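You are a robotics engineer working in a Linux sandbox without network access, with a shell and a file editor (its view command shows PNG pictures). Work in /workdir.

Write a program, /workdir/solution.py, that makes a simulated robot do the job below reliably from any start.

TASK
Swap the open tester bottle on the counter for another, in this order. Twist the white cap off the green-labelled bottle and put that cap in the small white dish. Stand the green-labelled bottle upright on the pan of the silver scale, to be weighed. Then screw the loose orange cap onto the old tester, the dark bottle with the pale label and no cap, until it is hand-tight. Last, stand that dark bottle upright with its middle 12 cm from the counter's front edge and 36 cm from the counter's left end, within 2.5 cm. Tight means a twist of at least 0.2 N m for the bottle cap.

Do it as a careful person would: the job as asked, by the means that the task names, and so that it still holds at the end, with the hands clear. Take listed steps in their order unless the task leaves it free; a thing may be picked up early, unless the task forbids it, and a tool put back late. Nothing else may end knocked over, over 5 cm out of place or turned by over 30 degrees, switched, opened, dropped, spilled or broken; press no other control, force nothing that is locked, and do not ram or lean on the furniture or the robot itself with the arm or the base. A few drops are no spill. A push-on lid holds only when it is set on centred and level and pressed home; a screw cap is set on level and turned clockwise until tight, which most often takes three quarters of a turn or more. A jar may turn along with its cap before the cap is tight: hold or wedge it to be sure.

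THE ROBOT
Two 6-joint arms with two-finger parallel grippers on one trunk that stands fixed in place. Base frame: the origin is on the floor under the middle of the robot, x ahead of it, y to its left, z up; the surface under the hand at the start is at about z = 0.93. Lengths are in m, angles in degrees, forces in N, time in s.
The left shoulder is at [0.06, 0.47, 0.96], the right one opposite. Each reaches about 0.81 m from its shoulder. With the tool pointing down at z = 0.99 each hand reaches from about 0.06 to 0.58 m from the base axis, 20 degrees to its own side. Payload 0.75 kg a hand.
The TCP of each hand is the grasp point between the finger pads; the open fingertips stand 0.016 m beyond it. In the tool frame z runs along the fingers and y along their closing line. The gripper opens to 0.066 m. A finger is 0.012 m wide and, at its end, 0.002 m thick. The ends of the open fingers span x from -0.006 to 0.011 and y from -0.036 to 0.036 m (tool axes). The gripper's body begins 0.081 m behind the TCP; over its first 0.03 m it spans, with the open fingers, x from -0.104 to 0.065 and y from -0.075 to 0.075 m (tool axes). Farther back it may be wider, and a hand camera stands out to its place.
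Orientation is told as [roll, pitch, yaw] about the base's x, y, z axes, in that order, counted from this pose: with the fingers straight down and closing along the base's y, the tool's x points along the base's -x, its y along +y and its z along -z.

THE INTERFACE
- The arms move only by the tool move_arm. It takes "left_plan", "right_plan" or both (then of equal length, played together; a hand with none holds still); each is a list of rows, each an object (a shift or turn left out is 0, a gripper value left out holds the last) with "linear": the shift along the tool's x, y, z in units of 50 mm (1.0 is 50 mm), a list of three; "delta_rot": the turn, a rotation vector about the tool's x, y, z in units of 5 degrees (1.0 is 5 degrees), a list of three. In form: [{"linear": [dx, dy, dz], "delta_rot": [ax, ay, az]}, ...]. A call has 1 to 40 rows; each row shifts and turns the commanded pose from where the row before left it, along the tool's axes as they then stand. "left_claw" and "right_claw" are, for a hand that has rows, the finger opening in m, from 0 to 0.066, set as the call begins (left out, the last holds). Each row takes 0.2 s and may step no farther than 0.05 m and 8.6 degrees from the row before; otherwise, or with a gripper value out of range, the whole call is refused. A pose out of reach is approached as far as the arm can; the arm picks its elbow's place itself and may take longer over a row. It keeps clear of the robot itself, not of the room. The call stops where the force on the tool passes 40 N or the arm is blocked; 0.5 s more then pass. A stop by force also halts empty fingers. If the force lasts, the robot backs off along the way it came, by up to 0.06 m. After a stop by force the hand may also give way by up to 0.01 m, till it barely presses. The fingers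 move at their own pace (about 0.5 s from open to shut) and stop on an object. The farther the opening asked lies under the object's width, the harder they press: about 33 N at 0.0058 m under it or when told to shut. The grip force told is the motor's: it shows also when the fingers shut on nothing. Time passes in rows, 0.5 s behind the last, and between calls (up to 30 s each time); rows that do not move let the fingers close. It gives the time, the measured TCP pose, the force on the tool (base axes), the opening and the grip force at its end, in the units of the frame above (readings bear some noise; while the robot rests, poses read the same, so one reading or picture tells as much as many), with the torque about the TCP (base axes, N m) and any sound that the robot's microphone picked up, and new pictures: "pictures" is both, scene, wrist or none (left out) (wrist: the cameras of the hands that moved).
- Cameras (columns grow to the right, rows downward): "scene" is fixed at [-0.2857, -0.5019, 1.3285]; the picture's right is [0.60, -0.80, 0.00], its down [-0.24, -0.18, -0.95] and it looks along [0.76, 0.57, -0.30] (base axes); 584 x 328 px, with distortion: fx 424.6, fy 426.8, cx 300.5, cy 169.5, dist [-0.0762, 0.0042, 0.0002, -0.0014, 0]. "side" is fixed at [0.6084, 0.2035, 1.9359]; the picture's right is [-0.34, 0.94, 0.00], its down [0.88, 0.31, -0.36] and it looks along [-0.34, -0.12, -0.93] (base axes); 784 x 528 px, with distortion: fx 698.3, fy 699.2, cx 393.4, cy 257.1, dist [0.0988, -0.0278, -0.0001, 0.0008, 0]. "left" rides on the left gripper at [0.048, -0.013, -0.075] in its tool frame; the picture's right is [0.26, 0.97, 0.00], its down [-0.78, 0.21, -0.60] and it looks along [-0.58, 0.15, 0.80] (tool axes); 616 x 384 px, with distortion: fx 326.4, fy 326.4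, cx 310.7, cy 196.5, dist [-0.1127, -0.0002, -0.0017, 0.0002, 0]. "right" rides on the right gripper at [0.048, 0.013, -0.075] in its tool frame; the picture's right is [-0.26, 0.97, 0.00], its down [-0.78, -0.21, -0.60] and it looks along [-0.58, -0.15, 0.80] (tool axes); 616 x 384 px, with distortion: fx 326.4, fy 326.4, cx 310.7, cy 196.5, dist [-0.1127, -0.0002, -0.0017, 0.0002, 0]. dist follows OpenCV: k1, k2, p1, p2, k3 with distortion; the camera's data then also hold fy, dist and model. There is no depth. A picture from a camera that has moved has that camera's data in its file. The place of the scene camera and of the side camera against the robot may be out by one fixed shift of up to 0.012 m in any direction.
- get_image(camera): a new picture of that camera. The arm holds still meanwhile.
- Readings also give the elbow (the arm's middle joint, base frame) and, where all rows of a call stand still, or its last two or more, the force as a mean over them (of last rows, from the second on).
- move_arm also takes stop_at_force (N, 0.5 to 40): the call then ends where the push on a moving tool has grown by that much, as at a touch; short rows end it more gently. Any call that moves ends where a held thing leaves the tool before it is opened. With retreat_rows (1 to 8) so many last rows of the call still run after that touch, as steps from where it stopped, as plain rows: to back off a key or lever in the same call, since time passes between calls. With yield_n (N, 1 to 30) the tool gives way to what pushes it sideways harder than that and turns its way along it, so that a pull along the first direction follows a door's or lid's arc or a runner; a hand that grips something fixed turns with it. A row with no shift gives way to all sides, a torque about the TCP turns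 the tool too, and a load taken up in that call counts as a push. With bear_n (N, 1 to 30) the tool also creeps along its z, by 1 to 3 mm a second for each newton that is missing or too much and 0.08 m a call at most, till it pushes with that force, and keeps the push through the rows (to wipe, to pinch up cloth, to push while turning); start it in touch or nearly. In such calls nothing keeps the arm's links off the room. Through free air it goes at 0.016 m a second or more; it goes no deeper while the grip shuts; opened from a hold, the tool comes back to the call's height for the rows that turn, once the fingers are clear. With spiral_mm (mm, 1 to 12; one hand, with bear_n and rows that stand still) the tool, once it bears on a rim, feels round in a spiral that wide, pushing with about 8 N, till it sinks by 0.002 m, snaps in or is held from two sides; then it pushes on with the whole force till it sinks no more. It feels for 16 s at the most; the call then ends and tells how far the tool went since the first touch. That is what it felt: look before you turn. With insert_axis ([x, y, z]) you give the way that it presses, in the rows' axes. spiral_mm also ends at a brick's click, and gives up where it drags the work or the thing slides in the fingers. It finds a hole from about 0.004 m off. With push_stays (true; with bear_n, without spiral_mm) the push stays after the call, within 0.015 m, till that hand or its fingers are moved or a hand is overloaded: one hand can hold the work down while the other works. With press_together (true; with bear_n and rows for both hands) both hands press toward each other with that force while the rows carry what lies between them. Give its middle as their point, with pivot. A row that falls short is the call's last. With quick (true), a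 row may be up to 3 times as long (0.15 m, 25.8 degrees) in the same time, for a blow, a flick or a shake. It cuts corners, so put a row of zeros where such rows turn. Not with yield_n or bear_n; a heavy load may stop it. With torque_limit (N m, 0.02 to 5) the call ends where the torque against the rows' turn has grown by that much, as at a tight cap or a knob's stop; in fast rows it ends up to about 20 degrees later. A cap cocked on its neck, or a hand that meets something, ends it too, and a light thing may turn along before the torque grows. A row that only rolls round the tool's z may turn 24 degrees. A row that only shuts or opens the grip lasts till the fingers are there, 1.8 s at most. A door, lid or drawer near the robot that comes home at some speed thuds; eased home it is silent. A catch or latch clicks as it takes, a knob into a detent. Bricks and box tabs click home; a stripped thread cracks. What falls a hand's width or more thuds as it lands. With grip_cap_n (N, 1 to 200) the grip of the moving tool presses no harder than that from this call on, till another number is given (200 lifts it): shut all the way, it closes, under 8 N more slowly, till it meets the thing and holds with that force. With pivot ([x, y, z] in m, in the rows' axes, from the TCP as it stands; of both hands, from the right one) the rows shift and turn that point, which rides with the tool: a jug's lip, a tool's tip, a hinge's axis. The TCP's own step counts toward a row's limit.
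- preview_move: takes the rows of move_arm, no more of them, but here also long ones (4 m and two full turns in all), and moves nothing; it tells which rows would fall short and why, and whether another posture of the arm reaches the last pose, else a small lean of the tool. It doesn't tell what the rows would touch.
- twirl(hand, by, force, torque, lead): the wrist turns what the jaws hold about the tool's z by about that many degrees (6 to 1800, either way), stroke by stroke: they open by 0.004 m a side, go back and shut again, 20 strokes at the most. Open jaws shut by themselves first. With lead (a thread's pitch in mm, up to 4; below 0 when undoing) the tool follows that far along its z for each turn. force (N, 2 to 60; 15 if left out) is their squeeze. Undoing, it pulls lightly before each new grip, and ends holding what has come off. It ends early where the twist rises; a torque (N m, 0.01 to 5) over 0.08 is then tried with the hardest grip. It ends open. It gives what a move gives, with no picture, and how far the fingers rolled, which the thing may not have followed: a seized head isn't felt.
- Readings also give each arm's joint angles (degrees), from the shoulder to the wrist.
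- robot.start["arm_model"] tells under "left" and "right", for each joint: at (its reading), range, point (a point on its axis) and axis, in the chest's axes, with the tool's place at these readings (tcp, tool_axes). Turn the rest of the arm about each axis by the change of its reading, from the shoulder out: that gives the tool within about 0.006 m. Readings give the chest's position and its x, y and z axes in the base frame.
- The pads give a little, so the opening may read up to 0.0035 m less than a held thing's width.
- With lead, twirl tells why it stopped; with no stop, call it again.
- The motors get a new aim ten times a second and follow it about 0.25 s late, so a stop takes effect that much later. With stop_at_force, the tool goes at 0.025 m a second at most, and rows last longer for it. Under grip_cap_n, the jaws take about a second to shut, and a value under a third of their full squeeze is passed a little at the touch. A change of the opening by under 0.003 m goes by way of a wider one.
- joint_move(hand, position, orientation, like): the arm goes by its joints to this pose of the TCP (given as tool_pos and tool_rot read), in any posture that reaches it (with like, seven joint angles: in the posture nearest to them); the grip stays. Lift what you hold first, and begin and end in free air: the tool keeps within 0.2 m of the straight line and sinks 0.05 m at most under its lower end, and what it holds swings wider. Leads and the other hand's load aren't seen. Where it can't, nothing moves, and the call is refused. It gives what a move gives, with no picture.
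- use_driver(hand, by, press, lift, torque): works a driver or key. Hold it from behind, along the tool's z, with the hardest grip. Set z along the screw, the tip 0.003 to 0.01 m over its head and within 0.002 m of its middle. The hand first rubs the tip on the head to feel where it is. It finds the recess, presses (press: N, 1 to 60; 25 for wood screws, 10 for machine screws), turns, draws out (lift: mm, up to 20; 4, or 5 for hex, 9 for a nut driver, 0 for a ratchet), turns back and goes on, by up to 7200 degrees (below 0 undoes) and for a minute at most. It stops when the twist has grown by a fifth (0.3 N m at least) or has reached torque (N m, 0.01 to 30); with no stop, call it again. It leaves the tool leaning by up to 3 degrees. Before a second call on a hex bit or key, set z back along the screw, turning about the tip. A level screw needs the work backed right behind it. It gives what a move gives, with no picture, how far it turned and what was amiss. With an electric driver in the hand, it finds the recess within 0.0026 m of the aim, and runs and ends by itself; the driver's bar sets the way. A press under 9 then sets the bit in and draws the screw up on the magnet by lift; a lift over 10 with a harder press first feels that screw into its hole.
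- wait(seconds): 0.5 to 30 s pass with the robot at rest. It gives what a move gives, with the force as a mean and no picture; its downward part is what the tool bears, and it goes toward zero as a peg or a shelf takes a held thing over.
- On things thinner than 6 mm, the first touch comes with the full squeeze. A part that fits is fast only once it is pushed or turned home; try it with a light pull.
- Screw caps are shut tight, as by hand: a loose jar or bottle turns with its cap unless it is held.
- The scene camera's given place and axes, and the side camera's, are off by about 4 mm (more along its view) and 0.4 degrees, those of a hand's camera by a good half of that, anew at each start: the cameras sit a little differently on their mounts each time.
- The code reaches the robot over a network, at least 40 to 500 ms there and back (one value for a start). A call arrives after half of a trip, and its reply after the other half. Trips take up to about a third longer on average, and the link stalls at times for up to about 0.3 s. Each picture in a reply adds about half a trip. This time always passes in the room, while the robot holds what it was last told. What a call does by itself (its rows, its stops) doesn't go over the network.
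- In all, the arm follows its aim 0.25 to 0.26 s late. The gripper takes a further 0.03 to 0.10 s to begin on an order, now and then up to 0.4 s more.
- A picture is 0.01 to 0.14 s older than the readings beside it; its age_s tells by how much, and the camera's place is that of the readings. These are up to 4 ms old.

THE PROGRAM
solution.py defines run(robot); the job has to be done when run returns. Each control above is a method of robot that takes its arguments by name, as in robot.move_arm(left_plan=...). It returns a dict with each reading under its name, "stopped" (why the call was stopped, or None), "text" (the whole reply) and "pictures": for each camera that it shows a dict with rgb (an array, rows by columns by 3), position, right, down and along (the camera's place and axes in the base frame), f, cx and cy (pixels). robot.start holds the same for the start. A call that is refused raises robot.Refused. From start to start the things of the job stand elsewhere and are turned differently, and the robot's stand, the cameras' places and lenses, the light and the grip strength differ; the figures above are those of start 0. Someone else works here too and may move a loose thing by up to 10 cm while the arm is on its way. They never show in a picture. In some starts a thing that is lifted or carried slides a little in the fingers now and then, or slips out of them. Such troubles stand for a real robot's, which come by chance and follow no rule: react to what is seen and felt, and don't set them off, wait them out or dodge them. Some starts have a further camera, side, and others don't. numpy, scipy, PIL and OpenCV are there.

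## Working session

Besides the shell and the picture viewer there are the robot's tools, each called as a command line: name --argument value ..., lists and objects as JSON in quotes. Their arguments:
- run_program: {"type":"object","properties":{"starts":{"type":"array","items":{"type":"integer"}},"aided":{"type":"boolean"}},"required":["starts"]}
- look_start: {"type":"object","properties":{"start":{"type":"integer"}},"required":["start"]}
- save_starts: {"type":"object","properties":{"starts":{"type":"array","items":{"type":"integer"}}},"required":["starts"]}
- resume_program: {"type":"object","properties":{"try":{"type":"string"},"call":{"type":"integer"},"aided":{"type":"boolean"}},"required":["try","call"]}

Start 0 reads:
t: 0.0
left_tool_pos: [0.3001, 0.4705, 1.1672]
left_tool_rot: [0.1, 0.5, 0.1]
left_ft_force: [1.0, -0.1, -0.7]
left_moment: [0.01, 0.03, 0.0]
left_gripper_width: 0.066
left_gripper_force: 0.0
left_joint angles: [0.0, -18.7, 0.0, 88.4, -0.1, 110.7, 0.1]
left_elbow: [0.019, 0.4684, 1.264]
right_tool_pos: [0.2986, -0.1909, 1.171]
right_tool_rot: [-0.4, 0.3, 0.1]
right_ft_force: [0.5, -0.5, 0.4]
right_moment: [-0.01, 0.02, 0.02]
right_gripper_width: 0.0657
right_gripper_force: 0.1
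right_joint angles: [49.5, 6.6, 0.0, 59.9, 0.0, 114.0, 49.4]
right_elbow: [0.122, -0.3998, 1.2524]
chest position: [-0.0001, 0.0, 0.96]
chest axes: [[1.0, 0.0, 0.0], [0.0, 1.0, 0.0], [0.0, 0.0, 1.0]]
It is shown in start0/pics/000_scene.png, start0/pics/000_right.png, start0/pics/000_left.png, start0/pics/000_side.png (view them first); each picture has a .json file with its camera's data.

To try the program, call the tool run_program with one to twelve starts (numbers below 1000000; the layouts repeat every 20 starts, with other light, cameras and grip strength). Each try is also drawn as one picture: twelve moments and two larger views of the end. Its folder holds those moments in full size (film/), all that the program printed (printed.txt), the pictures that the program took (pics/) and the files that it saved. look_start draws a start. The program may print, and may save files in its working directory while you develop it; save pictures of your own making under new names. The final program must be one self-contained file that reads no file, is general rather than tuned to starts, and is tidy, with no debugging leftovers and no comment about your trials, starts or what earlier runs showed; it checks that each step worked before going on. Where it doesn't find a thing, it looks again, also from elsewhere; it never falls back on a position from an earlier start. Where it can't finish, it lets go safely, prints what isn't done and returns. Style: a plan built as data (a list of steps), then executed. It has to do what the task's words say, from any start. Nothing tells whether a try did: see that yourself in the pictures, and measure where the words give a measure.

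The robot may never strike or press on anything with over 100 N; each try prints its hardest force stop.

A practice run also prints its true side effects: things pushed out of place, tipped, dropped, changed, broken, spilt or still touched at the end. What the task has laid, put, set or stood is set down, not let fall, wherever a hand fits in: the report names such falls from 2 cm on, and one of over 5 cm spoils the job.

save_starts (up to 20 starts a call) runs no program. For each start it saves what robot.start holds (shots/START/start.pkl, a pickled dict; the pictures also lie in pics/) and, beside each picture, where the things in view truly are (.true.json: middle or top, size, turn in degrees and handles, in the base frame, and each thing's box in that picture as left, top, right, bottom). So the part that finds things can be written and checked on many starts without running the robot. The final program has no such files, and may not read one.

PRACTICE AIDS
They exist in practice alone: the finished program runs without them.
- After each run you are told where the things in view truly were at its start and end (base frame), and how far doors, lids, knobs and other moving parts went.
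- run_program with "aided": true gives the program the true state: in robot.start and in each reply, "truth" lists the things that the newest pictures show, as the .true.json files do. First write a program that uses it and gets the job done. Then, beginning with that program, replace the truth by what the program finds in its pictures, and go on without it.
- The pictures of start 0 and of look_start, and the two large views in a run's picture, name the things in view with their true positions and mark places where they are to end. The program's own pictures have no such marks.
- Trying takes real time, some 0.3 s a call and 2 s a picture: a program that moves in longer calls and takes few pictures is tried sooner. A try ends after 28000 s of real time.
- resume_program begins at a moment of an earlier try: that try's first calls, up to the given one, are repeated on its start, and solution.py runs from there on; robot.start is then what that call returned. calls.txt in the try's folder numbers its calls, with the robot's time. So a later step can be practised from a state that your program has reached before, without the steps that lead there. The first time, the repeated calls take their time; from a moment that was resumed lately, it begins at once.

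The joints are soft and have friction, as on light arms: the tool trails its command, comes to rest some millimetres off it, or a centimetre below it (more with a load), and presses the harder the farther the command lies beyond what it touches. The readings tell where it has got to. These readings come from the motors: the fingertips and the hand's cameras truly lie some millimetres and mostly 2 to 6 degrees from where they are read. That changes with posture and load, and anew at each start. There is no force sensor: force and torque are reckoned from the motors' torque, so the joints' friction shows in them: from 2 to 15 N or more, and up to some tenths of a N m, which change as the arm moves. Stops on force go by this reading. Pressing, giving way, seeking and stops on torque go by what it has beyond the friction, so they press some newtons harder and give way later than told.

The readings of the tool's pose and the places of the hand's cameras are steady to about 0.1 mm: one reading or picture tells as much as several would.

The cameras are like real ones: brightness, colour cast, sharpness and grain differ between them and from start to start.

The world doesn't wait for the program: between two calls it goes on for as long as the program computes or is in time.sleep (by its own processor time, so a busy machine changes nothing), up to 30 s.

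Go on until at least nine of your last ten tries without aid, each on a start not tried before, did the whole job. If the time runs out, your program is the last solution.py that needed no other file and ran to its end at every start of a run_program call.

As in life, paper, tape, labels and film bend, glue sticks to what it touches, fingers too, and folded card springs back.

```bash
cd /workdir; ls -laR . | head -50; cat start0/pics/*.json; nproc; free -g; python3 -V
```

```text
.:
total 16
drwxr-xr-x  4 agent agent 4096 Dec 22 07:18 .
drwxr-xr-x 22 root  root  4096 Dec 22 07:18 ..
drwxr-xr-x  2 agent agent 4096 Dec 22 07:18 pics
drwxr-xr-x  3 agent agent 4096 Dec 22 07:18 start0

./pics:
total 8
drwxr-xr-x 2 agent agent 4096 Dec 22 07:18 .
drwxr-xr-x 4 agent agent 4096 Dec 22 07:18 ..

./start0:
total 12
drwxr-xr-x 3 agent agent 4096 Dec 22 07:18 .
drwxr-xr-x 4 agent agent 4096 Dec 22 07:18 ..
drwxr-xr-x 2 agent agent 4096 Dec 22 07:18 pics

./start0/pics:
total 1260
drwxr-xr-x 2 agent agent   4096 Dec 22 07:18 .
drwxr-xr-x 3 agent agent   4096 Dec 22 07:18 ..
-rw-r--r-- 1 agent agent    278 Jan  1  1970 000_left.json
-rw-r--r-- 1 agent agent 256600 Jan  1  1970 000_left.png
-rw-r--r-- 1 agent agent    280 Jan  1  1970 000_right.json
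-rw-r--r-- 1 agent agent 286634 Jan  1  1970 000_right.png
-rw-r--r-- 1 agent agent    277 Jan  1  1970 000_scene.json
-rw-r--r-- 1 agent agent 246007 Jan  1  1970 000_scene.png
-rw-r--r-- 1 agent agent    276 Jan  1  1970 000_side.json
-rw-r--r-- 1 agent agent 470959 Jan  1  1970 000_side.png
{"position": [0.2542, 0.4577, 1.2426], "right": [-0.2573, 0.9663, 0.0033], "down": [0.7803, 0.2058, 0.5906], "along": [0.5701, 0.1545, -0.8069], "f": 326.4, "cx": 310.7, "cy": 196.5, "fy": 326.4, "dist": [-0.1127, -0.0002, -0.0017, 0.0002, 0], "model": "radial", "age_s": 0.037}{"position": [0.2514, -0.1776, 1.2465], "right": [0.2558, 0.9667, -0.0079], "down": [0.7785, -0.2012, 0.5945], "along": [0.5731, -0.1583, -0.804], "f": 326.4, "cx": 310.7, "cy": 196.5, "fy": 326.4, "dist": [-0.1127, -0.0002, -0.0017, 0.0002, 0], "model": "radial", "age_s": 0.034}{"position": [-0.2857, -0.5019, 1.3285], "right": [0.6008, -0.7994, 0.0], "down": [-0.2394, -0.18, -0.9541], "along": [0.7627, 0.5733, -0.2995], "f": 424.6, "cx": 300.5, "cy": 169.5, "fy": 426.8, "dist": [-0.0762, 0.0042, 0.0002, -0.0014, 0], "model": "radial", "age_s": 0.026}{"position": [0.6084, 0.2035, 1.9359], "right": [-0.3357, 0.942, 0.0], "down": [0.8774, 0.3127, -0.3639], "along": [-0.3428, -0.1222, -0.9314], "f": 698.3, "cx": 393.4, "cy": 257.1, "fy": 699.2, "dist": [0.0988, -0.0278, -0.0001, 0.0008, 0], "model": "radial", "age_s": 0.031}2
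               total        used        free      shared  buff/cache   available
Mem:               3           0           3           0           0           3
Swap:              0           0           0
Python 3.13.15
```

View /workdir/start0/pics/000_scene.png

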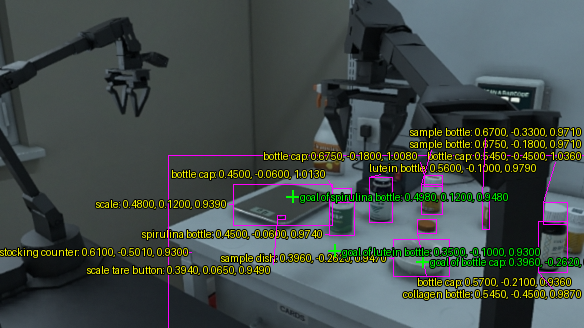

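View /workdir/start0/pics/000_side.png

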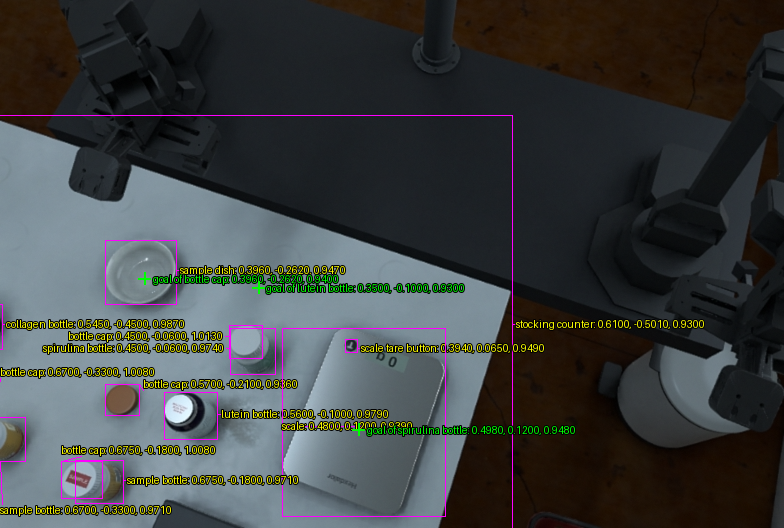

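View /workdir/start0/pics/000_left.png

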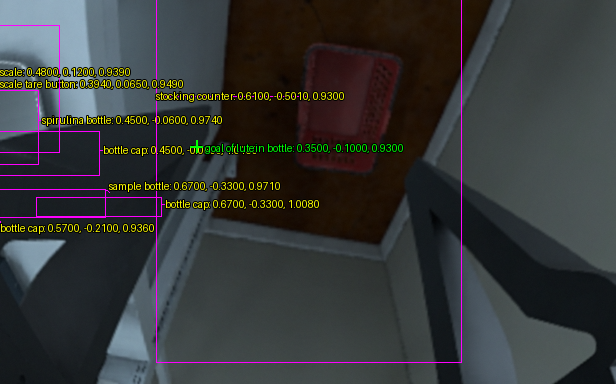

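View /workdir/start0/pics/000_right.png

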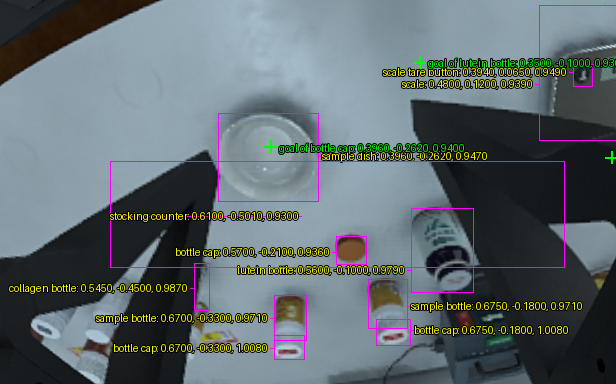

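save_starts --starts '[0,1,2,3,4,5,6,7,8,9,10,11,12,13,14,15,16,17,18,19]'

```text
shots/0: start.pkl, pics/000_scene.true.json, pics/000_right.true.json, pics/000_left.true.json, pics/000_side.true.json
shots/1: start.pkl, pics/000_scene.true.json, pics/000_right.true.json, pics/000_left.true.json, pics/000_side.true.json
shots/2: start.pkl, pics/000_scene.true.json, pics/000_right.true.json, pics/000_left.true.json, pics/000_side.true.json
shots/3: start.pkl, pics/000_scene.true.json, pics/000_right.true.json, pics/000_left.true.json, pics/000_side.true.json
shots/4: start.pkl, pics/000_scene.true.json, pics/000_right.true.json, pics/000_left.true.json, pics/000_side.true.json
shots/5: start.pkl, pics/000_scene.true.json, pics/000_right.true.json, pics/000_left.true.json, pics/000_side.true.json
shots/6: start.pkl, pics/000_scene.true.json, pics/000_right.true.json, pics/000_left.true.json, pics/000_side.true.json
shots/7: start.pkl, pics/000_scene.true.json, pics/000_right.true.json, pics/000_left.true.json, pics/000_side.true.json
shots/8: start.pkl, pics/000_scene.true.json, pics/000_right.true.json, pics/000_left.true.json, pics/000_side.true.json
shots/9: start.pkl, pics/000_scene.true.json, pics/000_right.true.json, pics/000_left.true.json, pics/000_side.true.json
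shots/10: start.pkl, pics/000_scene.true.json, pics/000_right.true.json, pics/000_left.true.json, pics/000_side.true.json
shots/11: start.pkl, pics/000_scene.true.json, pics/000_right.true.json, pics/000_left.true.json, pics/000_side.true.json
shots/12: start.pkl, pics/000_scene.true.json, pics/000_right.true.json, pics/000_left.true.json, pics/000_side.true.json
shots/13: start.pkl, pics/000_scene.true.json, pics/000_right.true.json, pics/000_left.true.json, pics/000_side.true.json
shots/14: start.pkl, pics/000_scene.true.json, pics/000_right.true.json, pics/000_left.true.json, pics/000_side.true.json
shots/15: start.pkl, pics/000_scene.true.json, pics/000_right.true.json, pics/000_left.true.json, pics/000_side.true.json
shots/16: start.pkl, pics/000_scene.true.json, pics/000_right.true.json, pics/000_left.true.json, pics/000_side.true.json
shots/17: start.pkl, pics/000_scene.true.json, pics/000_right.true.json, pics/000_left.true.json, pics/000_side.true.json
shots/18: start.pkl, pics/000_scene.true.json, pics/000_right.true.json, pics/000_left.true.json, pics/000_side.true.json
shots/19: start.pkl, pics/000_scene.true.json, pics/000_right.true.json, pics/000_left.true.json, pics/000_side.true.json
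```

```bash
cd /workdir; ls shots/0 shots/0/pics; cat shots/0/pics/000_scene.true.json; echo; python3 -c "
import pickle,numpy as np
s=pickle.load(open('shots/0/start.pkl','rb'))
for k,v in s.items():
    if k=='pictures':
        for c,p in v.items(): print(c,{a:(b if a!='rgb' else b.shape) for a,b in p.items()})
    else: print(k,':',v)
"; pip list 2>/dev/null
```

```text
shots/0:
pics
start.pkl

shots/0/pics:
000_left.json
000_left.png
000_left.true.json
000_right.json
000_right.png
000_right.true.json
000_scene.json
000_scene.png
000_scene.true.json
000_side.json
000_side.png
000_side.true.json
{"time_s": 0.0, "things": [{"name": "spirulina bottle", "centre": [0.45, -0.06, 0.974], "size": [0.052, 0.052, 0.088], "yaw": -90.0, "tilt": 0, "foot_top_z": [0.93, 1.018], "box": [329, 199, 354, 235]}, {"name": "bottle cap", "centre": [0.45, -0.06, 1.013], "size": [0.041, 0.041, 0.018], "yaw": -90.0, "tilt": 0, "foot_top_z": [1.004, 1.022], "box": [332, 188, 351, 202]}, {"name": "sample dish", "centre": [0.396, -0.262, 0.947], "size": [0.1, 0.098, 0.035], "yaw": 54.0, "tilt": 0, "foot_top_z": [0.93, 0.965], "box": [393, 239, 449, 276]}, {"name": "scale pan", "top": [0.498, 0.12, 0.948], "size": [0.146, 0.14], "yaw": -90.0}, {"name": "lutein bottle", "centre": [0.56, -0.1, 0.979], "size": [0.051, 0.051, 0.097], "yaw": -90.0, "tilt": 0, "foot_top_z": [0.93, 1.027], "box": [369, 177, 392, 222]}, {"name": "stocking counter", "top": [0.61, -0.501, 0.93], "size": [1.46, 0.72], "yaw": -90.0, "box": [168, 155, 606, 346]}, {"name": "scale tare button", "centre": [0.394, 0.065, 0.949], "handles": [[0.394, 0.065, 0.951]], "moves": "slides", "axis": [0.0, 0.0, -1.0], "now": -0.0, "shut_open": [0.0, 0.002], "box": [277, 215, 285, 219]}, {"name": "bottle cap", "centre": [0.57, -0.21, 0.936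], "size": [0.041, 0.041, 0.013], "yaw": -90.0, "tilt": 0, "foot_top_z": [0.93, 0.943], "box": [417, 219, 436, 233]}, {"name": "bottle cap", "centre": [0.545, -0.45, 1.036], "size": [0.049, 0.049, 0.021], "yaw": -30.0, "tilt": 0, "foot_top_z": [1.026, 1.047], "box": [543, 202, 567, 224]}, {"name": "collagen bottle", "centre": [0.545, -0.45, 0.987], "size": [0.062, 0.062, 0.113], "yaw": -30.0, "tilt": 0, "foot_top_z": [0.93, 1.043], "box": [538, 221, 567, 272]}, {"name": "bottle cap", "centre": [0.675, -0.18, 1.008], "size": [0.041, 0.041, 0.016], "yaw": 66.0, "tilt": 0, "foot_top_z": [1.0, 1.016], "box": [424, 175, 442, 186]}, {"name": "scale", "centre": [0.48, 0.12, 0.939], "size": [0.17, 0.22, 0.018], "yaw": -90.0, "tilt": 0, "foot_top_z": [0.93, 0.948], "box": [233, 184, 332, 225]}, {"name": "bottle cap", "centre": [0.67, -0.33, 1.008], "size": [0.041, 0.041, 0.016], "yaw": -80.0, "tilt": 0, "foot_top_z": [1.0, 1.016]}, {"name": "sample bottle", "centre": [0.675, -0.18, 0.971], "size": [0.047, 0.047, 0.082], "yaw": 66.0, "tilt": 0, "foot_top_z": [0.93, 1.012], "box": [421, 184, 442, 214]}, {"name": "sample bottle", "centre": [0.67, -0.33, 0.971], "size": [0.047, 0.047, 0.082], "yaw": -80.0, "tilt": 0, "foot_top_z": [0.93, 1.012], "box": [482, 196, 489, 229]}]}
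stopped : None
text : t: 0.0
left_tool_pos: [0.3001, 0.4705, 1.1672]
left_tool_rot: [0.1, 0.5, 0.1]
left_ft_force: [1.0, -0.1, -0.7]
left_moment: [0.01, 0.03, 0.0]
left_gripper_width: 0.066
left_gripper_force: 0.0
left_joint angles: [0.0, -18.7, 0.0, 88.4, -0.1, 110.7, 0.1]
left_elbow: [0.019, 0.4684, 1.264]
right_tool_pos: [0.2986, -0.1909, 1.171]
right_tool_rot: [-0.4, 0.3, 0.1]
right_ft_force: [0.5, -0.5, 0.4]
right_moment: [-0.01, 0.02, 0.02]
right_gripper_width: 0.0657
right_gripper_force: 0.1
right_joint angles: [49.5, 6.6, 0.0, 59.9, 0.0, 114.0, 49.4]
right_elbow: [0.122, -0.3998, 1.2524]
chest position: [-0.0001, 0.0, 0.96]
chest axes: [[1.0, 0.0, 0.0], [0.0, 1.0, 0.0], [0.0, 0.0, 1.0]]
t : 0.0
left_tool_pos : [0.3001, 0.4705, 1.1672]
left_tool_rot : [0.1, 0.5, 0.1]
left_ft_force : [1.0, -0.1, -0.7]
left_moment : [0.01, 0.03, 0.0]
left_gripper_width : 0.066
left_gripper_force : 0.0
left_joint angles : [0.0, -18.7, 0.0, 88.4, -0.1, 110.7, 0.1]
left_elbow : [0.019, 0.4684, 1.264]
right_tool_pos : [0.2986, -0.1909, 1.171]
right_tool_rot : [-0.4, 0.3, 0.1]
right_ft_force : [0.5, -0.5, 0.4]
right_moment : [-0.01, 0.02, 0.02]
right_gripper_width : 0.0657
right_gripper_force : 0.1
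right_joint angles : [49.5, 6.6, 0.0, 59.9, 0.0, 114.0, 49.4]
right_elbow : [0.122, -0.3998, 1.2524]
chest position : [-0.0001, 0.0, 0.96]
chest axes : [[1.0, 0.0, 0.0], [0.0, 1.0, 0.0], [0.0, 0.0, 1.0]]
scene {'position': array([-0.2857, -0.5019,  1.3285]), 'right': array([ 0.6008, -0.7994,  0.    ]), 'down': array([-0.2394, -0.18  , -0.9541]), 'along': array([ 0.7627,  0.5733, -0.2995]), 'f': 424.6, 'cx': 300.5, 'cy': 169.5, 'fy': 426.8, 'dist': array([-0.0762,  0.0042,  0.0002, -0.0014,  0.    ]), 'model': 'radial', 'age_s': 0.026, 'rgb': (328, 584, 3)}
right {'position': array([ 0.2514, -0.1776,  1.2465]), 'right': array([ 0.2558,  0.9667, -0.0079]), 'down': array([ 0.7785, -0.2012,  0.5945]), 'along': array([ 0.5731, -0.1583, -0.804 ]), 'f': 326.4, 'cx': 310.7, 'cy': 196.5, 'fy': 326.4, 'dist': array([-0.1127, -0.0002, -0.0017,  0.0002,  0.    ]), 'model': 'radial', 'age_s': 0.034, 'rgb': (384, 616, 3)}
left {'position': array([0.2542, 0.4577, 1.2426]), 'right': array([-0.2573,  0.9663,  0.0033]), 'down': array([0.7803, 0.2058, 0.5906]), 'along': array([ 0.5701,  0.1545, -0.8069]), 'f': 326.4, 'cx': 310.7, 'cy': 196.5, 'fy': 326.4, 'dist': array([-0.1127, -0.0002, -0.0017,  0.0002,  0.    ]), 'model': 'radial', 'age_s': 0.037, 'rgb': (384, 616, 3)}
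side {'position': array([0.6084, 0.2035, 1.9359]), 'right': array([-0.3357,  0.942 ,  0.    ]), 'down': array([ 0.8774,  0.3127, -0.3639]), 'along': array([-0.3428, -0.1222, -0.9314]), 'f': 698.3, 'cx': 393.4, 'cy': 257.1, 'fy': 699.2, 'dist': array([ 0.0988, -0.0278, -0.0001,  0.0008,  0.    ]), 'model': 'radial', 'age_s': 0.031, 'rgb': (528, 784, 3)}
arm_model : {'left': {'at': [-0.02, -18.65, 0.0, 88.44, -0.09, 110.72, 0.05], 'range': [[-175.0, 175.0], [-104.0, 70.0], [0.0, 0.0], [2.0, 178.0], [-175.0, 175.0], [-105.0, 126.0], [-175.0, 175.0]], 'point': [[0.06, 0.47, -0.0481], [0.06, 0.47, 0.0], [0.06, 0.47, 0.0], [0.0205, 0.47, 0.3033], [0.2082, 0.47, 0.3724], [0.302, 0.4701, 0.4069], [0.3011, 0.4702, 0.3022]], 'axis': [[0.0, 0.0, -1.0], [-0.0003, 1.0, 0.0], [0.0, 0.0, 0.0], [-0.0003, 1.0, 0.0], [-0.9385, -0.0003, -0.3454], [-0.0008, 1.0, 0.0014], [0.009, -0.0014, 1.0]], 'slides': [False, False, False, False, False, False, False], 'tcp': [0.3003, 0.4704, 0.2072], 'tool_axes': [[-1.0, -0.0026, 0.0082], [-0.0026, 1.0, 0.0015], [-0.0082, 0.0014, -1.0]]}, 'right': {'at': [49.48, 6.59, 0.0, 59.95, -0.01, 113.96, 49.36], 'range': [[-175.0, 175.0], [-104.0, 70.0], [0.0, 0.0], [2.0, 178.0], [-175.0, 175.0], [-105.0, 126.0], [-175.0, 175.0]], 'point': [[0.06, -0.47, -0.048], [0.06, -0.47, 0.0], [0.06, -0.47, 0.0], [0.1208, -0.3988, 0.2912], [0.24, -0.2594, 0.3708], [0.2996, -0.1896, 0.4106], [0.2991, -0.1904, 0.3059]], 'axis': [[0.0, 0.0, 1.0], [-0.7601, 0.6498, 0.0], [0.0, 0.0, 0.0], [-0.7601, 0.6498, 0.0], [0.596, 0.6973, 0.3981], [-0.7601, 0.6498, -0.0002], [-0.0055, -0.0067, -1.0]], 'slides': [False, False, False, False, False, False, False], 'tcp': [0.2986, -0.191, 0.2109], 'tool_axes': [[-1.0, -0.0012, 0.0047], [-0.0012, 1.0, -0.0067], [-0.0047, -0.0067, -1.0]]}}
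```

```bash
cd /workdir; python3 -c "
import pickle,json,glob,numpy as np
for i in range(20):
    s=pickle.load(open(f'shots/{i}/start.pkl','rb'))
    T={}
    for f in glob.glob(f'shots/{i}/pics/*.true.json'):
        for t in json.load(open(f))['things']:
            T[(t['name'],tuple(t.get('centre',t.get('top'))))]=t
    print('==',i,list(s['pictures']),s['left_tool_pos'],s['right_tool_pos'],s['chest position'],s['pictures']['scene']['position'], s['pictures']['side']['position'] if 'side' in s['pictures'] else '')
    for k in sorted(T):
        t=T[k]
        if k[0] in('scale tare button','scale pan') or (k[0]=='bottle cap' and k[1][2]>0.97): continue
        print('   ',k[0],k[1],t.get('size'),t.get('yaw'))
"; python3 -c "import cv2,scipy,numpy;print(cv2.__version__,scipy.__version__,numpy.__version__)"
```

```text
== 0 ['scene', 'right', 'left', 'side'] [0.3001, 0.4705, 1.1672] [0.2986, -0.1909, 1.171] [-0.0001, 0.0, 0.96] [-0.2857 -0.5019  1.3285] [0.6084 0.2035 1.9359]
    bottle cap (0.57, -0.21, 0.936) [0.041, 0.041, 0.013] -90.0
    collagen bottle (0.545, -0.45, 0.987) [0.062, 0.062, 0.113] -30.0
    lutein bottle (0.56, -0.1, 0.979) [0.051, 0.051, 0.097] -90.0
    sample bottle (0.67, -0.33, 0.971) [0.047, 0.047, 0.082] -80.0
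    sample bottle (0.675, -0.18, 0.971) [0.047, 0.047, 0.082] 66.0
    sample dish (0.396, -0.262, 0.947) [0.1, 0.098, 0.035] 54.0
    scale (0.48, 0.12, 0.939) [0.17, 0.22, 0.018] -90.0
    spirulina bottle (0.45, -0.06, 0.974) [0.052, 0.052, 0.088] -90.0
    stocking counter (0.61, -0.501, 0.93) [1.46, 0.72] -90.0
== 1 ['scene', 'right', 'left', 'side'] [0.301, 0.4699, 1.1681] [0.3078, -0.2836, 1.1715] [-0.0003, -0.0, 0.9599] [-0.6236 -0.5987  1.4761] [0.1459 0.3509 1.9213]
    bottle cap (0.57, -0.26, 0.936) [0.041, 0.041, 0.013] -90.0
    collagen bottle (0.545, -0.5, 0.987) [0.062, 0.062, 0.113] -30.0
    lutein bottle (0.552, -0.138, 0.979) [0.051, 0.051, 0.097] 135.0
    sample bottle (0.67, -0.38, 0.971) [0.047, 0.047, 0.082] -80.0
    sample bottle (0.675, -0.23, 0.971) [0.047, 0.047, 0.082] 66.0
    sample dish (0.429, -0.285, 0.947) [0.1, 0.098, 0.035] -2.0
    spirulina bottle (0.45, -0.11, 0.974) [0.052, 0.052, 0.088] -90.0
    stocking counter (0.61, -0.552, 0.93) [1.46, 0.72] -90.0
== 2 ['scene', 'right', 'left', 'side'] [0.3003, 0.4705, 1.1671] [0.3046, -0.2873, 1.1708] [-0.0001, 0.0, 0.96] [-0.0089 -1.1592  1.503 ] [ 0.1796 -0.0888  2.0363]
    bottle cap (0.62, -0.26, 0.936) [0.041, 0.041, 0.013] -90.0
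    collagen bottle (0.595, -0.5, 0.987) [0.062, 0.062, 0.113] -30.0
    lutein bottle (0.596, -0.142, 0.979) [0.051, 0.051, 0.097] 124.0
    sample dish (0.557, -0.359, 0.947) [0.1, 0.098, 0.035] 116.0
    spirulina bottle (0.5, -0.11, 0.974) [0.052, 0.052, 0.088] -90.0
    stocking counter (0.66, -0.552, 0.93) [1.46, 0.72] -90.0
== 3 ['scene', 'right', 'left', 'side'] [0.3003, 0.4698, 1.1668] [0.2873, -0.3045, 1.171] [-0.0001, -0.0, 0.9599] [-0.7166 -0.4612  1.4297] [0.2351 0.2294 1.962 ]
    bottle cap (0.57, -0.31, 0.936) [0.041, 0.041, 0.013] -90.0
    collagen bottle (0.545, -0.55, 0.987) [0.062, 0.062, 0.113] -30.0
    lutein bottle (0.559, -0.19, 0.979) [0.051, 0.051, 0.097] 11.0
    sample bottle (0.675, -0.28, 0.971) [0.047, 0.047, 0.082] 66.0
    sample dish (0.32, -0.306, 0.947) [0.1, 0.098, 0.035] 12.0
    scale (0.48, 0.02, 0.939) [0.17, 0.22, 0.018] -90.0
    spirulina bottle (0.45, -0.16, 0.974) [0.052, 0.052, 0.088] -90.0
    stocking counter (0.61, -0.602, 0.93) [1.46, 0.72] -90.0
== 4 ['scene', 'right', 'left', 'side'] [0.3005, 0.4698, 1.1681] [0.2781, -0.2203, 1.1707] [0.0002, 0.0002, 0.96] [-0.3491 -0.4784  1.2507] [0.6672 0.1254 1.9368]
    bottle cap (0.57, -0.21, 0.936) [0.041, 0.041, 0.013] -90.0
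    collagen bottle (0.545, -0.45, 0.987) [0.062, 0.062, 0.113] -30.0
    lutein bottle (0.541, -0.097, 0.979) [0.051, 0.051, 0.097] 114.0
    sample bottle (0.675, -0.18, 0.971) [0.047, 0.047, 0.082] 66.0
    sample dish (0.455, -0.277, 0.947) [0.1, 0.098, 0.035] 2.0
    spirulina bottle (0.45, -0.06, 0.974) [0.052, 0.052, 0.088] -90.0
== 5 ['scene', 'right', 'left', 'side'] [0.3009, 0.4702, 1.1674] [0.2887, -0.2059, 1.1707] [-0.0002, 0.0001, 0.96] [ 0.0279 -0.6903  1.3811] [0.4743 0.0464 1.9687]
    bottle cap (0.57, -0.26, 0.936) [0.041, 0.041, 0.013] -90.0
    collagen bottle (0.545, -0.5, 0.987) [0.062, 0.062, 0.113] -30.0
    lutein bottle (0.542, -0.151, 0.979) [0.051, 0.051, 0.097] -19.0
    sample bottle (0.675, -0.23, 0.971) [0.047, 0.047, 0.082] 66.0
    sample dish (0.397, -0.266, 0.947) [0.1, 0.098, 0.035] -6.0
    scale (0.48, 0.07, 0.939) [0.17, 0.22, 0.018] -90.0
    spirulina bottle (0.45, -0.11, 0.974) [0.052, 0.052, 0.088] -90.0
    stocking counter (0.61, -0.552, 0.93) [1.46, 0.72] -90.0
== 6 ['scene', 'right', 'left', 'side'] [0.3002, 0.47, 1.1675] [0.2899, -0.2042, 1.1706] [0.0, 0.0001, 0.9599] [-0.0048 -0.7741  1.4256] [ 0.2087 -0.0809  2.0332]
    bottle cap (0.62, -0.26, 0.936) [0.041, 0.041, 0.013] -90.0
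    lutein bottle (0.615, -0.146, 0.979) [0.051, 0.051, 0.097] -105.0
    sample dish (0.556, -0.363, 0.947) [0.1, 0.098, 0.035] 79.0
    scale (0.53, 0.07, 0.939) [0.17, 0.22, 0.018] -90.0
    spirulina bottle (0.5, -0.11, 0.974) [0.052, 0.052, 0.088] -90.0
    stocking counter (0.66, -0.551, 0.93) [1.46, 0.72] -90.0
== 7 ['scene', 'right', 'left', 'side'] [0.3107, 0.3279, 1.1714] [0.3006, -0.4703, 1.1581] [-0.0001, 0.0001, 0.9601] [-0.4201  0.4776  1.3778] [ 0.309  -0.1399  2.0428]
    calcium bottle (0.56, -0.28, 0.976) [0.045, 0.045, 0.091] -15.0
    fish oil bottle (0.535, -0.62, 0.975) [0.055, 0.055, 0.09] -70.0
    lutein bottle (0.571, 0.211, 0.979) [0.051, 0.051, 0.097] 12.0
    sample dish (0.464, -0.026, 0.947) [0.1, 0.098, 0.035] -163.0
    scale (0.48, 0.42, 0.939) [0.17, 0.22, 0.018] -90.0
    spirulina bottle (0.45, 0.24, 0.974) [0.052, 0.052, 0.088] -90.0
    zinc bottle (0.54, -0.38, 0.972) [0.054, 0.054, 0.084] -60.0
== 8 ['scene', 'right', 'left', 'side'] [0.3009, 0.47, 1.1692] [0.2669, -0.2329, 1.1714] [0.0, 0.0, 0.9599] [-0.6556 -0.5216  1.5674] [0.0357 0.147  1.9399]
    bottle cap (0.57, -0.31, 0.936) [0.041, 0.041, 0.013] -90.0
    lutein bottle (0.545, -0.181, 0.979) [0.051, 0.051, 0.097] 84.0
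    sample dish (0.409, -0.31, 0.947) [0.1, 0.098, 0.035] 177.0
    scale (0.48, 0.02, 0.939) [0.17, 0.22, 0.018] -90.0
    spirulina bottle (0.45, -0.16, 0.974) [0.052, 0.052, 0.088] -90.0
    stocking counter (0.61, -0.602, 0.93) [1.46, 0.72] -90.0
== 9 ['scene', 'right', 'left', 'side'] [0.3005, 0.4701, 1.1674] [0.277, -0.2207, 1.1711] [0.0001, -0.0001, 0.96] [0.884  0.8019 1.248 ] [ 0.0401 -0.6896  1.542 ]
    bottle cap (0.62, -0.26, 0.936) [0.041, 0.041, 0.013] -90.0
    lutein bottle (0.592, -0.145, 0.979) [0.051, 0.051, 0.097] -141.0
    sample dish (0.482, -0.323, 0.947) [0.1, 0.098, 0.035] 52.0
    scale (0.53, 0.07, 0.939) [0.17, 0.22, 0.018] -90.0
    spirulina bottle (0.5, -0.11, 0.974) [0.052, 0.052, 0.088] -90.0
== 10 ['scene', 'right', 'left', 'side'] [0.3006, 0.4699, 1.1661] [0.2776, -0.2196, 1.171] [-0.0002, 0.0001, 0.9601] [-0.1845 -0.9425  1.5242] [0.5988 0.2223 1.95  ]
    bottle cap (0.62, -0.26, 0.936) [0.041, 0.041, 0.013] -90.0
    lutein bottle (0.61, -0.15, 0.979) [0.051, 0.051, 0.097] -90.0
    sample dish (0.425, -0.279, 0.947) [0.1, 0.098, 0.035] 137.0
    scale (0.53, 0.07, 0.939) [0.17, 0.22, 0.018] -90.0
    spirulina bottle (0.5, -0.11, 0.974) [0.052, 0.052, 0.088] -90.0
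    stocking counter (0.66, -0.552, 0.93) [1.46, 0.72] -90.0
== 11 ['scene', 'right', 'left', 'side'] [0.3009, 0.47, 1.1678] [0.2724, -0.2269, 1.1714] [0.0002, 0.0, 0.96] [ 0.0195 -0.8714  1.3125] [ 0.6746 -0.0297  2.0174]
    bottle cap (0.57, -0.31, 0.936) [0.041, 0.041, 0.013] -90.0
    lutein bottle (0.571, -0.198, 0.979) [0.051, 0.051, 0.097] 162.0
    sample dish (0.508, -0.41, 0.947) [0.1, 0.098, 0.035] 1.0
    scale (0.48, 0.02, 0.939) [0.17, 0.22, 0.018] -90.0
    spirulina bottle (0.45, -0.16, 0.974) [0.052, 0.052, 0.088] -90.0
    stocking counter (0.61, -0.602, 0.93) [1.46, 0.72] -90.0
== 12 ['scene', 'right', 'left', 'side'] [0.3004, 0.4702, 1.1674] [0.2753, -0.2229, 1.1706] [0.0, -0.0001, 0.9599] [ 0.1155 -0.7274  1.4211] [0.587  0.014  1.9634]
    bottle cap (0.57, -0.26, 0.936) [0.041, 0.041, 0.013] -90.0
    collagen bottle (0.545, -0.5, 0.987) [0.062, 0.062, 0.113] -30.0
    lutein bottle (0.576, -0.131, 0.979) [0.051, 0.051, 0.097] 166.0
    sample dish (0.432, -0.268, 0.947) [0.1, 0.098, 0.035] 120.0
    scale (0.48, 0.07, 0.939) [0.17, 0.22, 0.018] -90.0
    spirulina bottle (0.45, -0.11, 0.974) [0.052, 0.052, 0.088] -90.0
== 13 ['scene', 'right', 'left', 'side'] [0.3003, 0.4697, 1.167] [0.2831, -0.213, 1.1707] [0.0001, -0.0002, 0.9599] [-0.3735 -0.5242  1.3321] [0.3133 0.2575 2.0272]
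    bottle cap (0.57, -0.21, 0.936) [0.041, 0.041, 0.013] -90.0
    collagen bottle (0.545, -0.45, 0.987) [0.062, 0.062, 0.113] -30.0
    lutein bottle (0.547, -0.087, 0.979) [0.051, 0.051, 0.097] 67.0
    sample bottle (0.675, -0.18, 0.971) [0.047, 0.047, 0.082] 66.0
    sample dish (0.524, -0.325, 0.947) [0.1, 0.098, 0.035] 94.0
    scale (0.48, 0.12, 0.939) [0.17, 0.22, 0.018] -90.0
    spirulina bottle (0.45, -0.06, 0.974) [0.052, 0.052, 0.088] -90.0
    stocking counter (0.61, -0.502, 0.93) [1.46, 0.72] -90.0
== 14 ['scene', 'right', 'left', 'side'] [0.3006, 0.4697, 1.1674] [0.293, -0.1992, 1.1706] [-0.0002, 0.0, 0.96] [-0.3133 -0.5005  1.2902] [ 0.4876 -0.1041  1.9671]
    bottle cap (0.57, -0.26, 0.936) [0.041, 0.041, 0.013] -90.0
    collagen bottle (0.545, -0.5, 0.987) [0.062, 0.062, 0.113] -30.0
    lutein bottle (0.545, -0.149, 0.979) [0.051, 0.051, 0.097] -51.0
    sample bottle (0.675, -0.23, 0.971) [0.047, 0.047, 0.082] 66.0
    sample dish (0.424, -0.284, 0.947) [0.1, 0.098, 0.035] -83.0
    scale (0.48, 0.07, 0.939) [0.17, 0.22, 0.018] -90.0
    spirulina bottle (0.45, -0.11, 0.974) [0.052, 0.052, 0.088] -90.0
    stocking counter (0.61, -0.552, 0.93) [1.46, 0.72] -90.0
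== 15 ['scene', 'right', 'left', 'side'] [0.3007, 0.4699, 1.1684] [0.3109, -0.371, 1.172] [0.0001, 0.0001, 0.96] [-0.4659 -0.3475  1.4185] [ 0.2529 -0.1259  2.0469]
    bottle cap (0.57, -0.31, 0.936) [0.041, 0.041, 0.013] -90.0
    collagen bottle (0.545, -0.55, 0.987) [0.062, 0.062, 0.113] -30.0
    lutein bottle (0.576, -0.202, 0.979) [0.051, 0.051, 0.097] -139.0
    sample bottle (0.67, -0.43, 0.971) [0.047, 0.047, 0.082] -80.0
    sample bottle (0.675, -0.28, 0.971) [0.047, 0.047, 0.082] 66.0
    sample dish (0.483, -0.403, 0.947) [0.1, 0.098, 0.035] -81.0
    spirulina bottle (0.45, -0.16, 0.974) [0.052, 0.052, 0.088] -90.0
    stocking counter (0.61, -0.602, 0.93) [1.46, 0.72] -90.0
== 16 ['scene', 'right', 'left', 'side'] [0.3005, 0.4697, 1.167] [0.3079, -0.3494, 1.171] [-0.0001, -0.0001, 0.9601] [-0.3393 -0.454   1.4107] [0.351  0.2169 1.9907]
    bottle cap (0.57, -0.31, 0.936) [0.041, 0.041, 0.013] -90.0
    collagen bottle (0.545, -0.55, 0.987) [0.062, 0.062, 0.113] -30.0
    lutein bottle (0.567, -0.185, 0.979) [0.051, 0.051, 0.097] -58.0
    sample bottle (0.67, -0.43, 0.971) [0.047, 0.047, 0.082] -80.0
    sample bottle (0.675, -0.28, 0.971) [0.047, 0.047, 0.082] 66.0
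    sample dish (0.329, -0.362, 0.947) [0.1, 0.098, 0.035] -2.0
    spirulina bottle (0.45, -0.16, 0.974) [0.052, 0.052, 0.088] -90.0
    stocking counter (0.61, -0.602, 0.93) [1.46, 0.72] -90.0
== 17 ['scene', 'right', 'left', 'side'] [0.3005, 0.4704, 1.1683] [0.291, -0.3008, 1.1715] [-0.0001, -0.0, 0.9599] [-0.7389 -0.6736  1.2953] [ 0.3467 -0.2838  2.0211]
    bottle cap (0.57, -0.31, 0.936) [0.041, 0.041, 0.013] -90.0
    collagen bottle (0.545, -0.55, 0.987) [0.062, 0.062, 0.113] -30.0
    lutein bottle (0.578, -0.194, 0.979) [0.051, 0.051, 0.097] -45.0
    sample bottle (0.67, -0.43, 0.971) [0.047, 0.047, 0.082] -80.0
    sample bottle (0.675, -0.28, 0.971) [0.047, 0.047, 0.082] 66.0
    sample dish (0.458, -0.432, 0.947) [0.1, 0.098, 0.035] -91.0
    scale (0.48, 0.02, 0.939) [0.17, 0.22, 0.018] -90.0
    spirulina bottle (0.45, -0.16, 0.974) [0.052, 0.052, 0.088] -90.0
    stocking counter (0.61, -0.602, 0.93) [1.46, 0.72] -90.0
== 18 ['scene', 'right', 'left', 'side'] [0.3005, 0.4699, 1.1685] [0.3068, -0.2846, 1.1719] [-0.0001, -0.0, 0.96] [-0.3976 -0.4245  1.3212] [0.5532 0.0112 1.9959]
    bottle cap (0.57, -0.26, 0.936) [0.041, 0.041, 0.013] -90.0
    collagen bottle (0.545, -0.5, 0.987) [0.062, 0.062, 0.113] -30.0
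    lutein bottle (0.57, -0.145, 0.979) [0.051, 0.051, 0.097] 56.0
    sample bottle (0.67, -0.38, 0.971) [0.047, 0.047, 0.082] -80.0
    sample bottle (0.675, -0.23, 0.971) [0.047, 0.047, 0.082] 66.0
    sample dish (0.401, -0.332, 0.947) [0.1, 0.098, 0.035] -144.0
    spirulina bottle (0.45, -0.11, 0.974) [0.052, 0.052, 0.088] -90.0
== 19 ['scene', 'right', 'left', 'side'] [0.3005, 0.4705, 1.167] [0.2667, -0.2333, 1.1707] [0.0001, -0.0002, 0.96] [ 0.088  -0.8304  1.2732] [ 0.5439 -0.003   2.0178]
    bottle cap (0.62, -0.26, 0.936) [0.041, 0.041, 0.013] -90.0
    lutein bottle (0.595, -0.13, 0.979) [0.051, 0.051, 0.097] -22.0
    sample dish (0.453, -0.36, 0.947) [0.1, 0.098, 0.035] 109.0
    spirulina bottle (0.5, -0.11, 0.974) [0.052, 0.052, 0.088] -90.0
    stocking counter (0.66, -0.551, 0.93) [1.46, 0.72] -90.0
4.12.0 1.16.1 2.3.5
```

```bash
cd /workdir; mkdir -p v; python3 -c "
import pickle,numpy as np,cv2
for cam in ['scene','right','side','left']:
  ims=[]
  for i in range(20):
    s=pickle.load(open(f'shots/{i}/start.pkl','rb'))
    if cam in s['pictures']:
      im=s['pictures'][cam]['rgb'][:,:,::-1].copy()
      im=cv2.resize(im,(480,int(480*im.shape[0]/im.shape[1])),interpolation=cv2.INTER_AREA) if cam!='scene' else cv2.resize(im,(480,270),interpolation=cv2.INTER_AREA)
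      cv2.putText(im,str(i),(5,20),0,0.7,(0,255,255),2); ims.append(im)
  h=max(i.shape[0] for i in ims)
  ims=[cv2.copyMakeBorder(i,0,h-i.shape[0],0,0,0) for i in ims]
  while len(ims)%4: ims.append(ims[0]*0)
  cv2.imwrite(f'v/all_{cam}.png',np.vstack([np.hstack(ims[j:j+4]) for j in range(0,len(ims),4)]))
"
```

```text
(no output)
```

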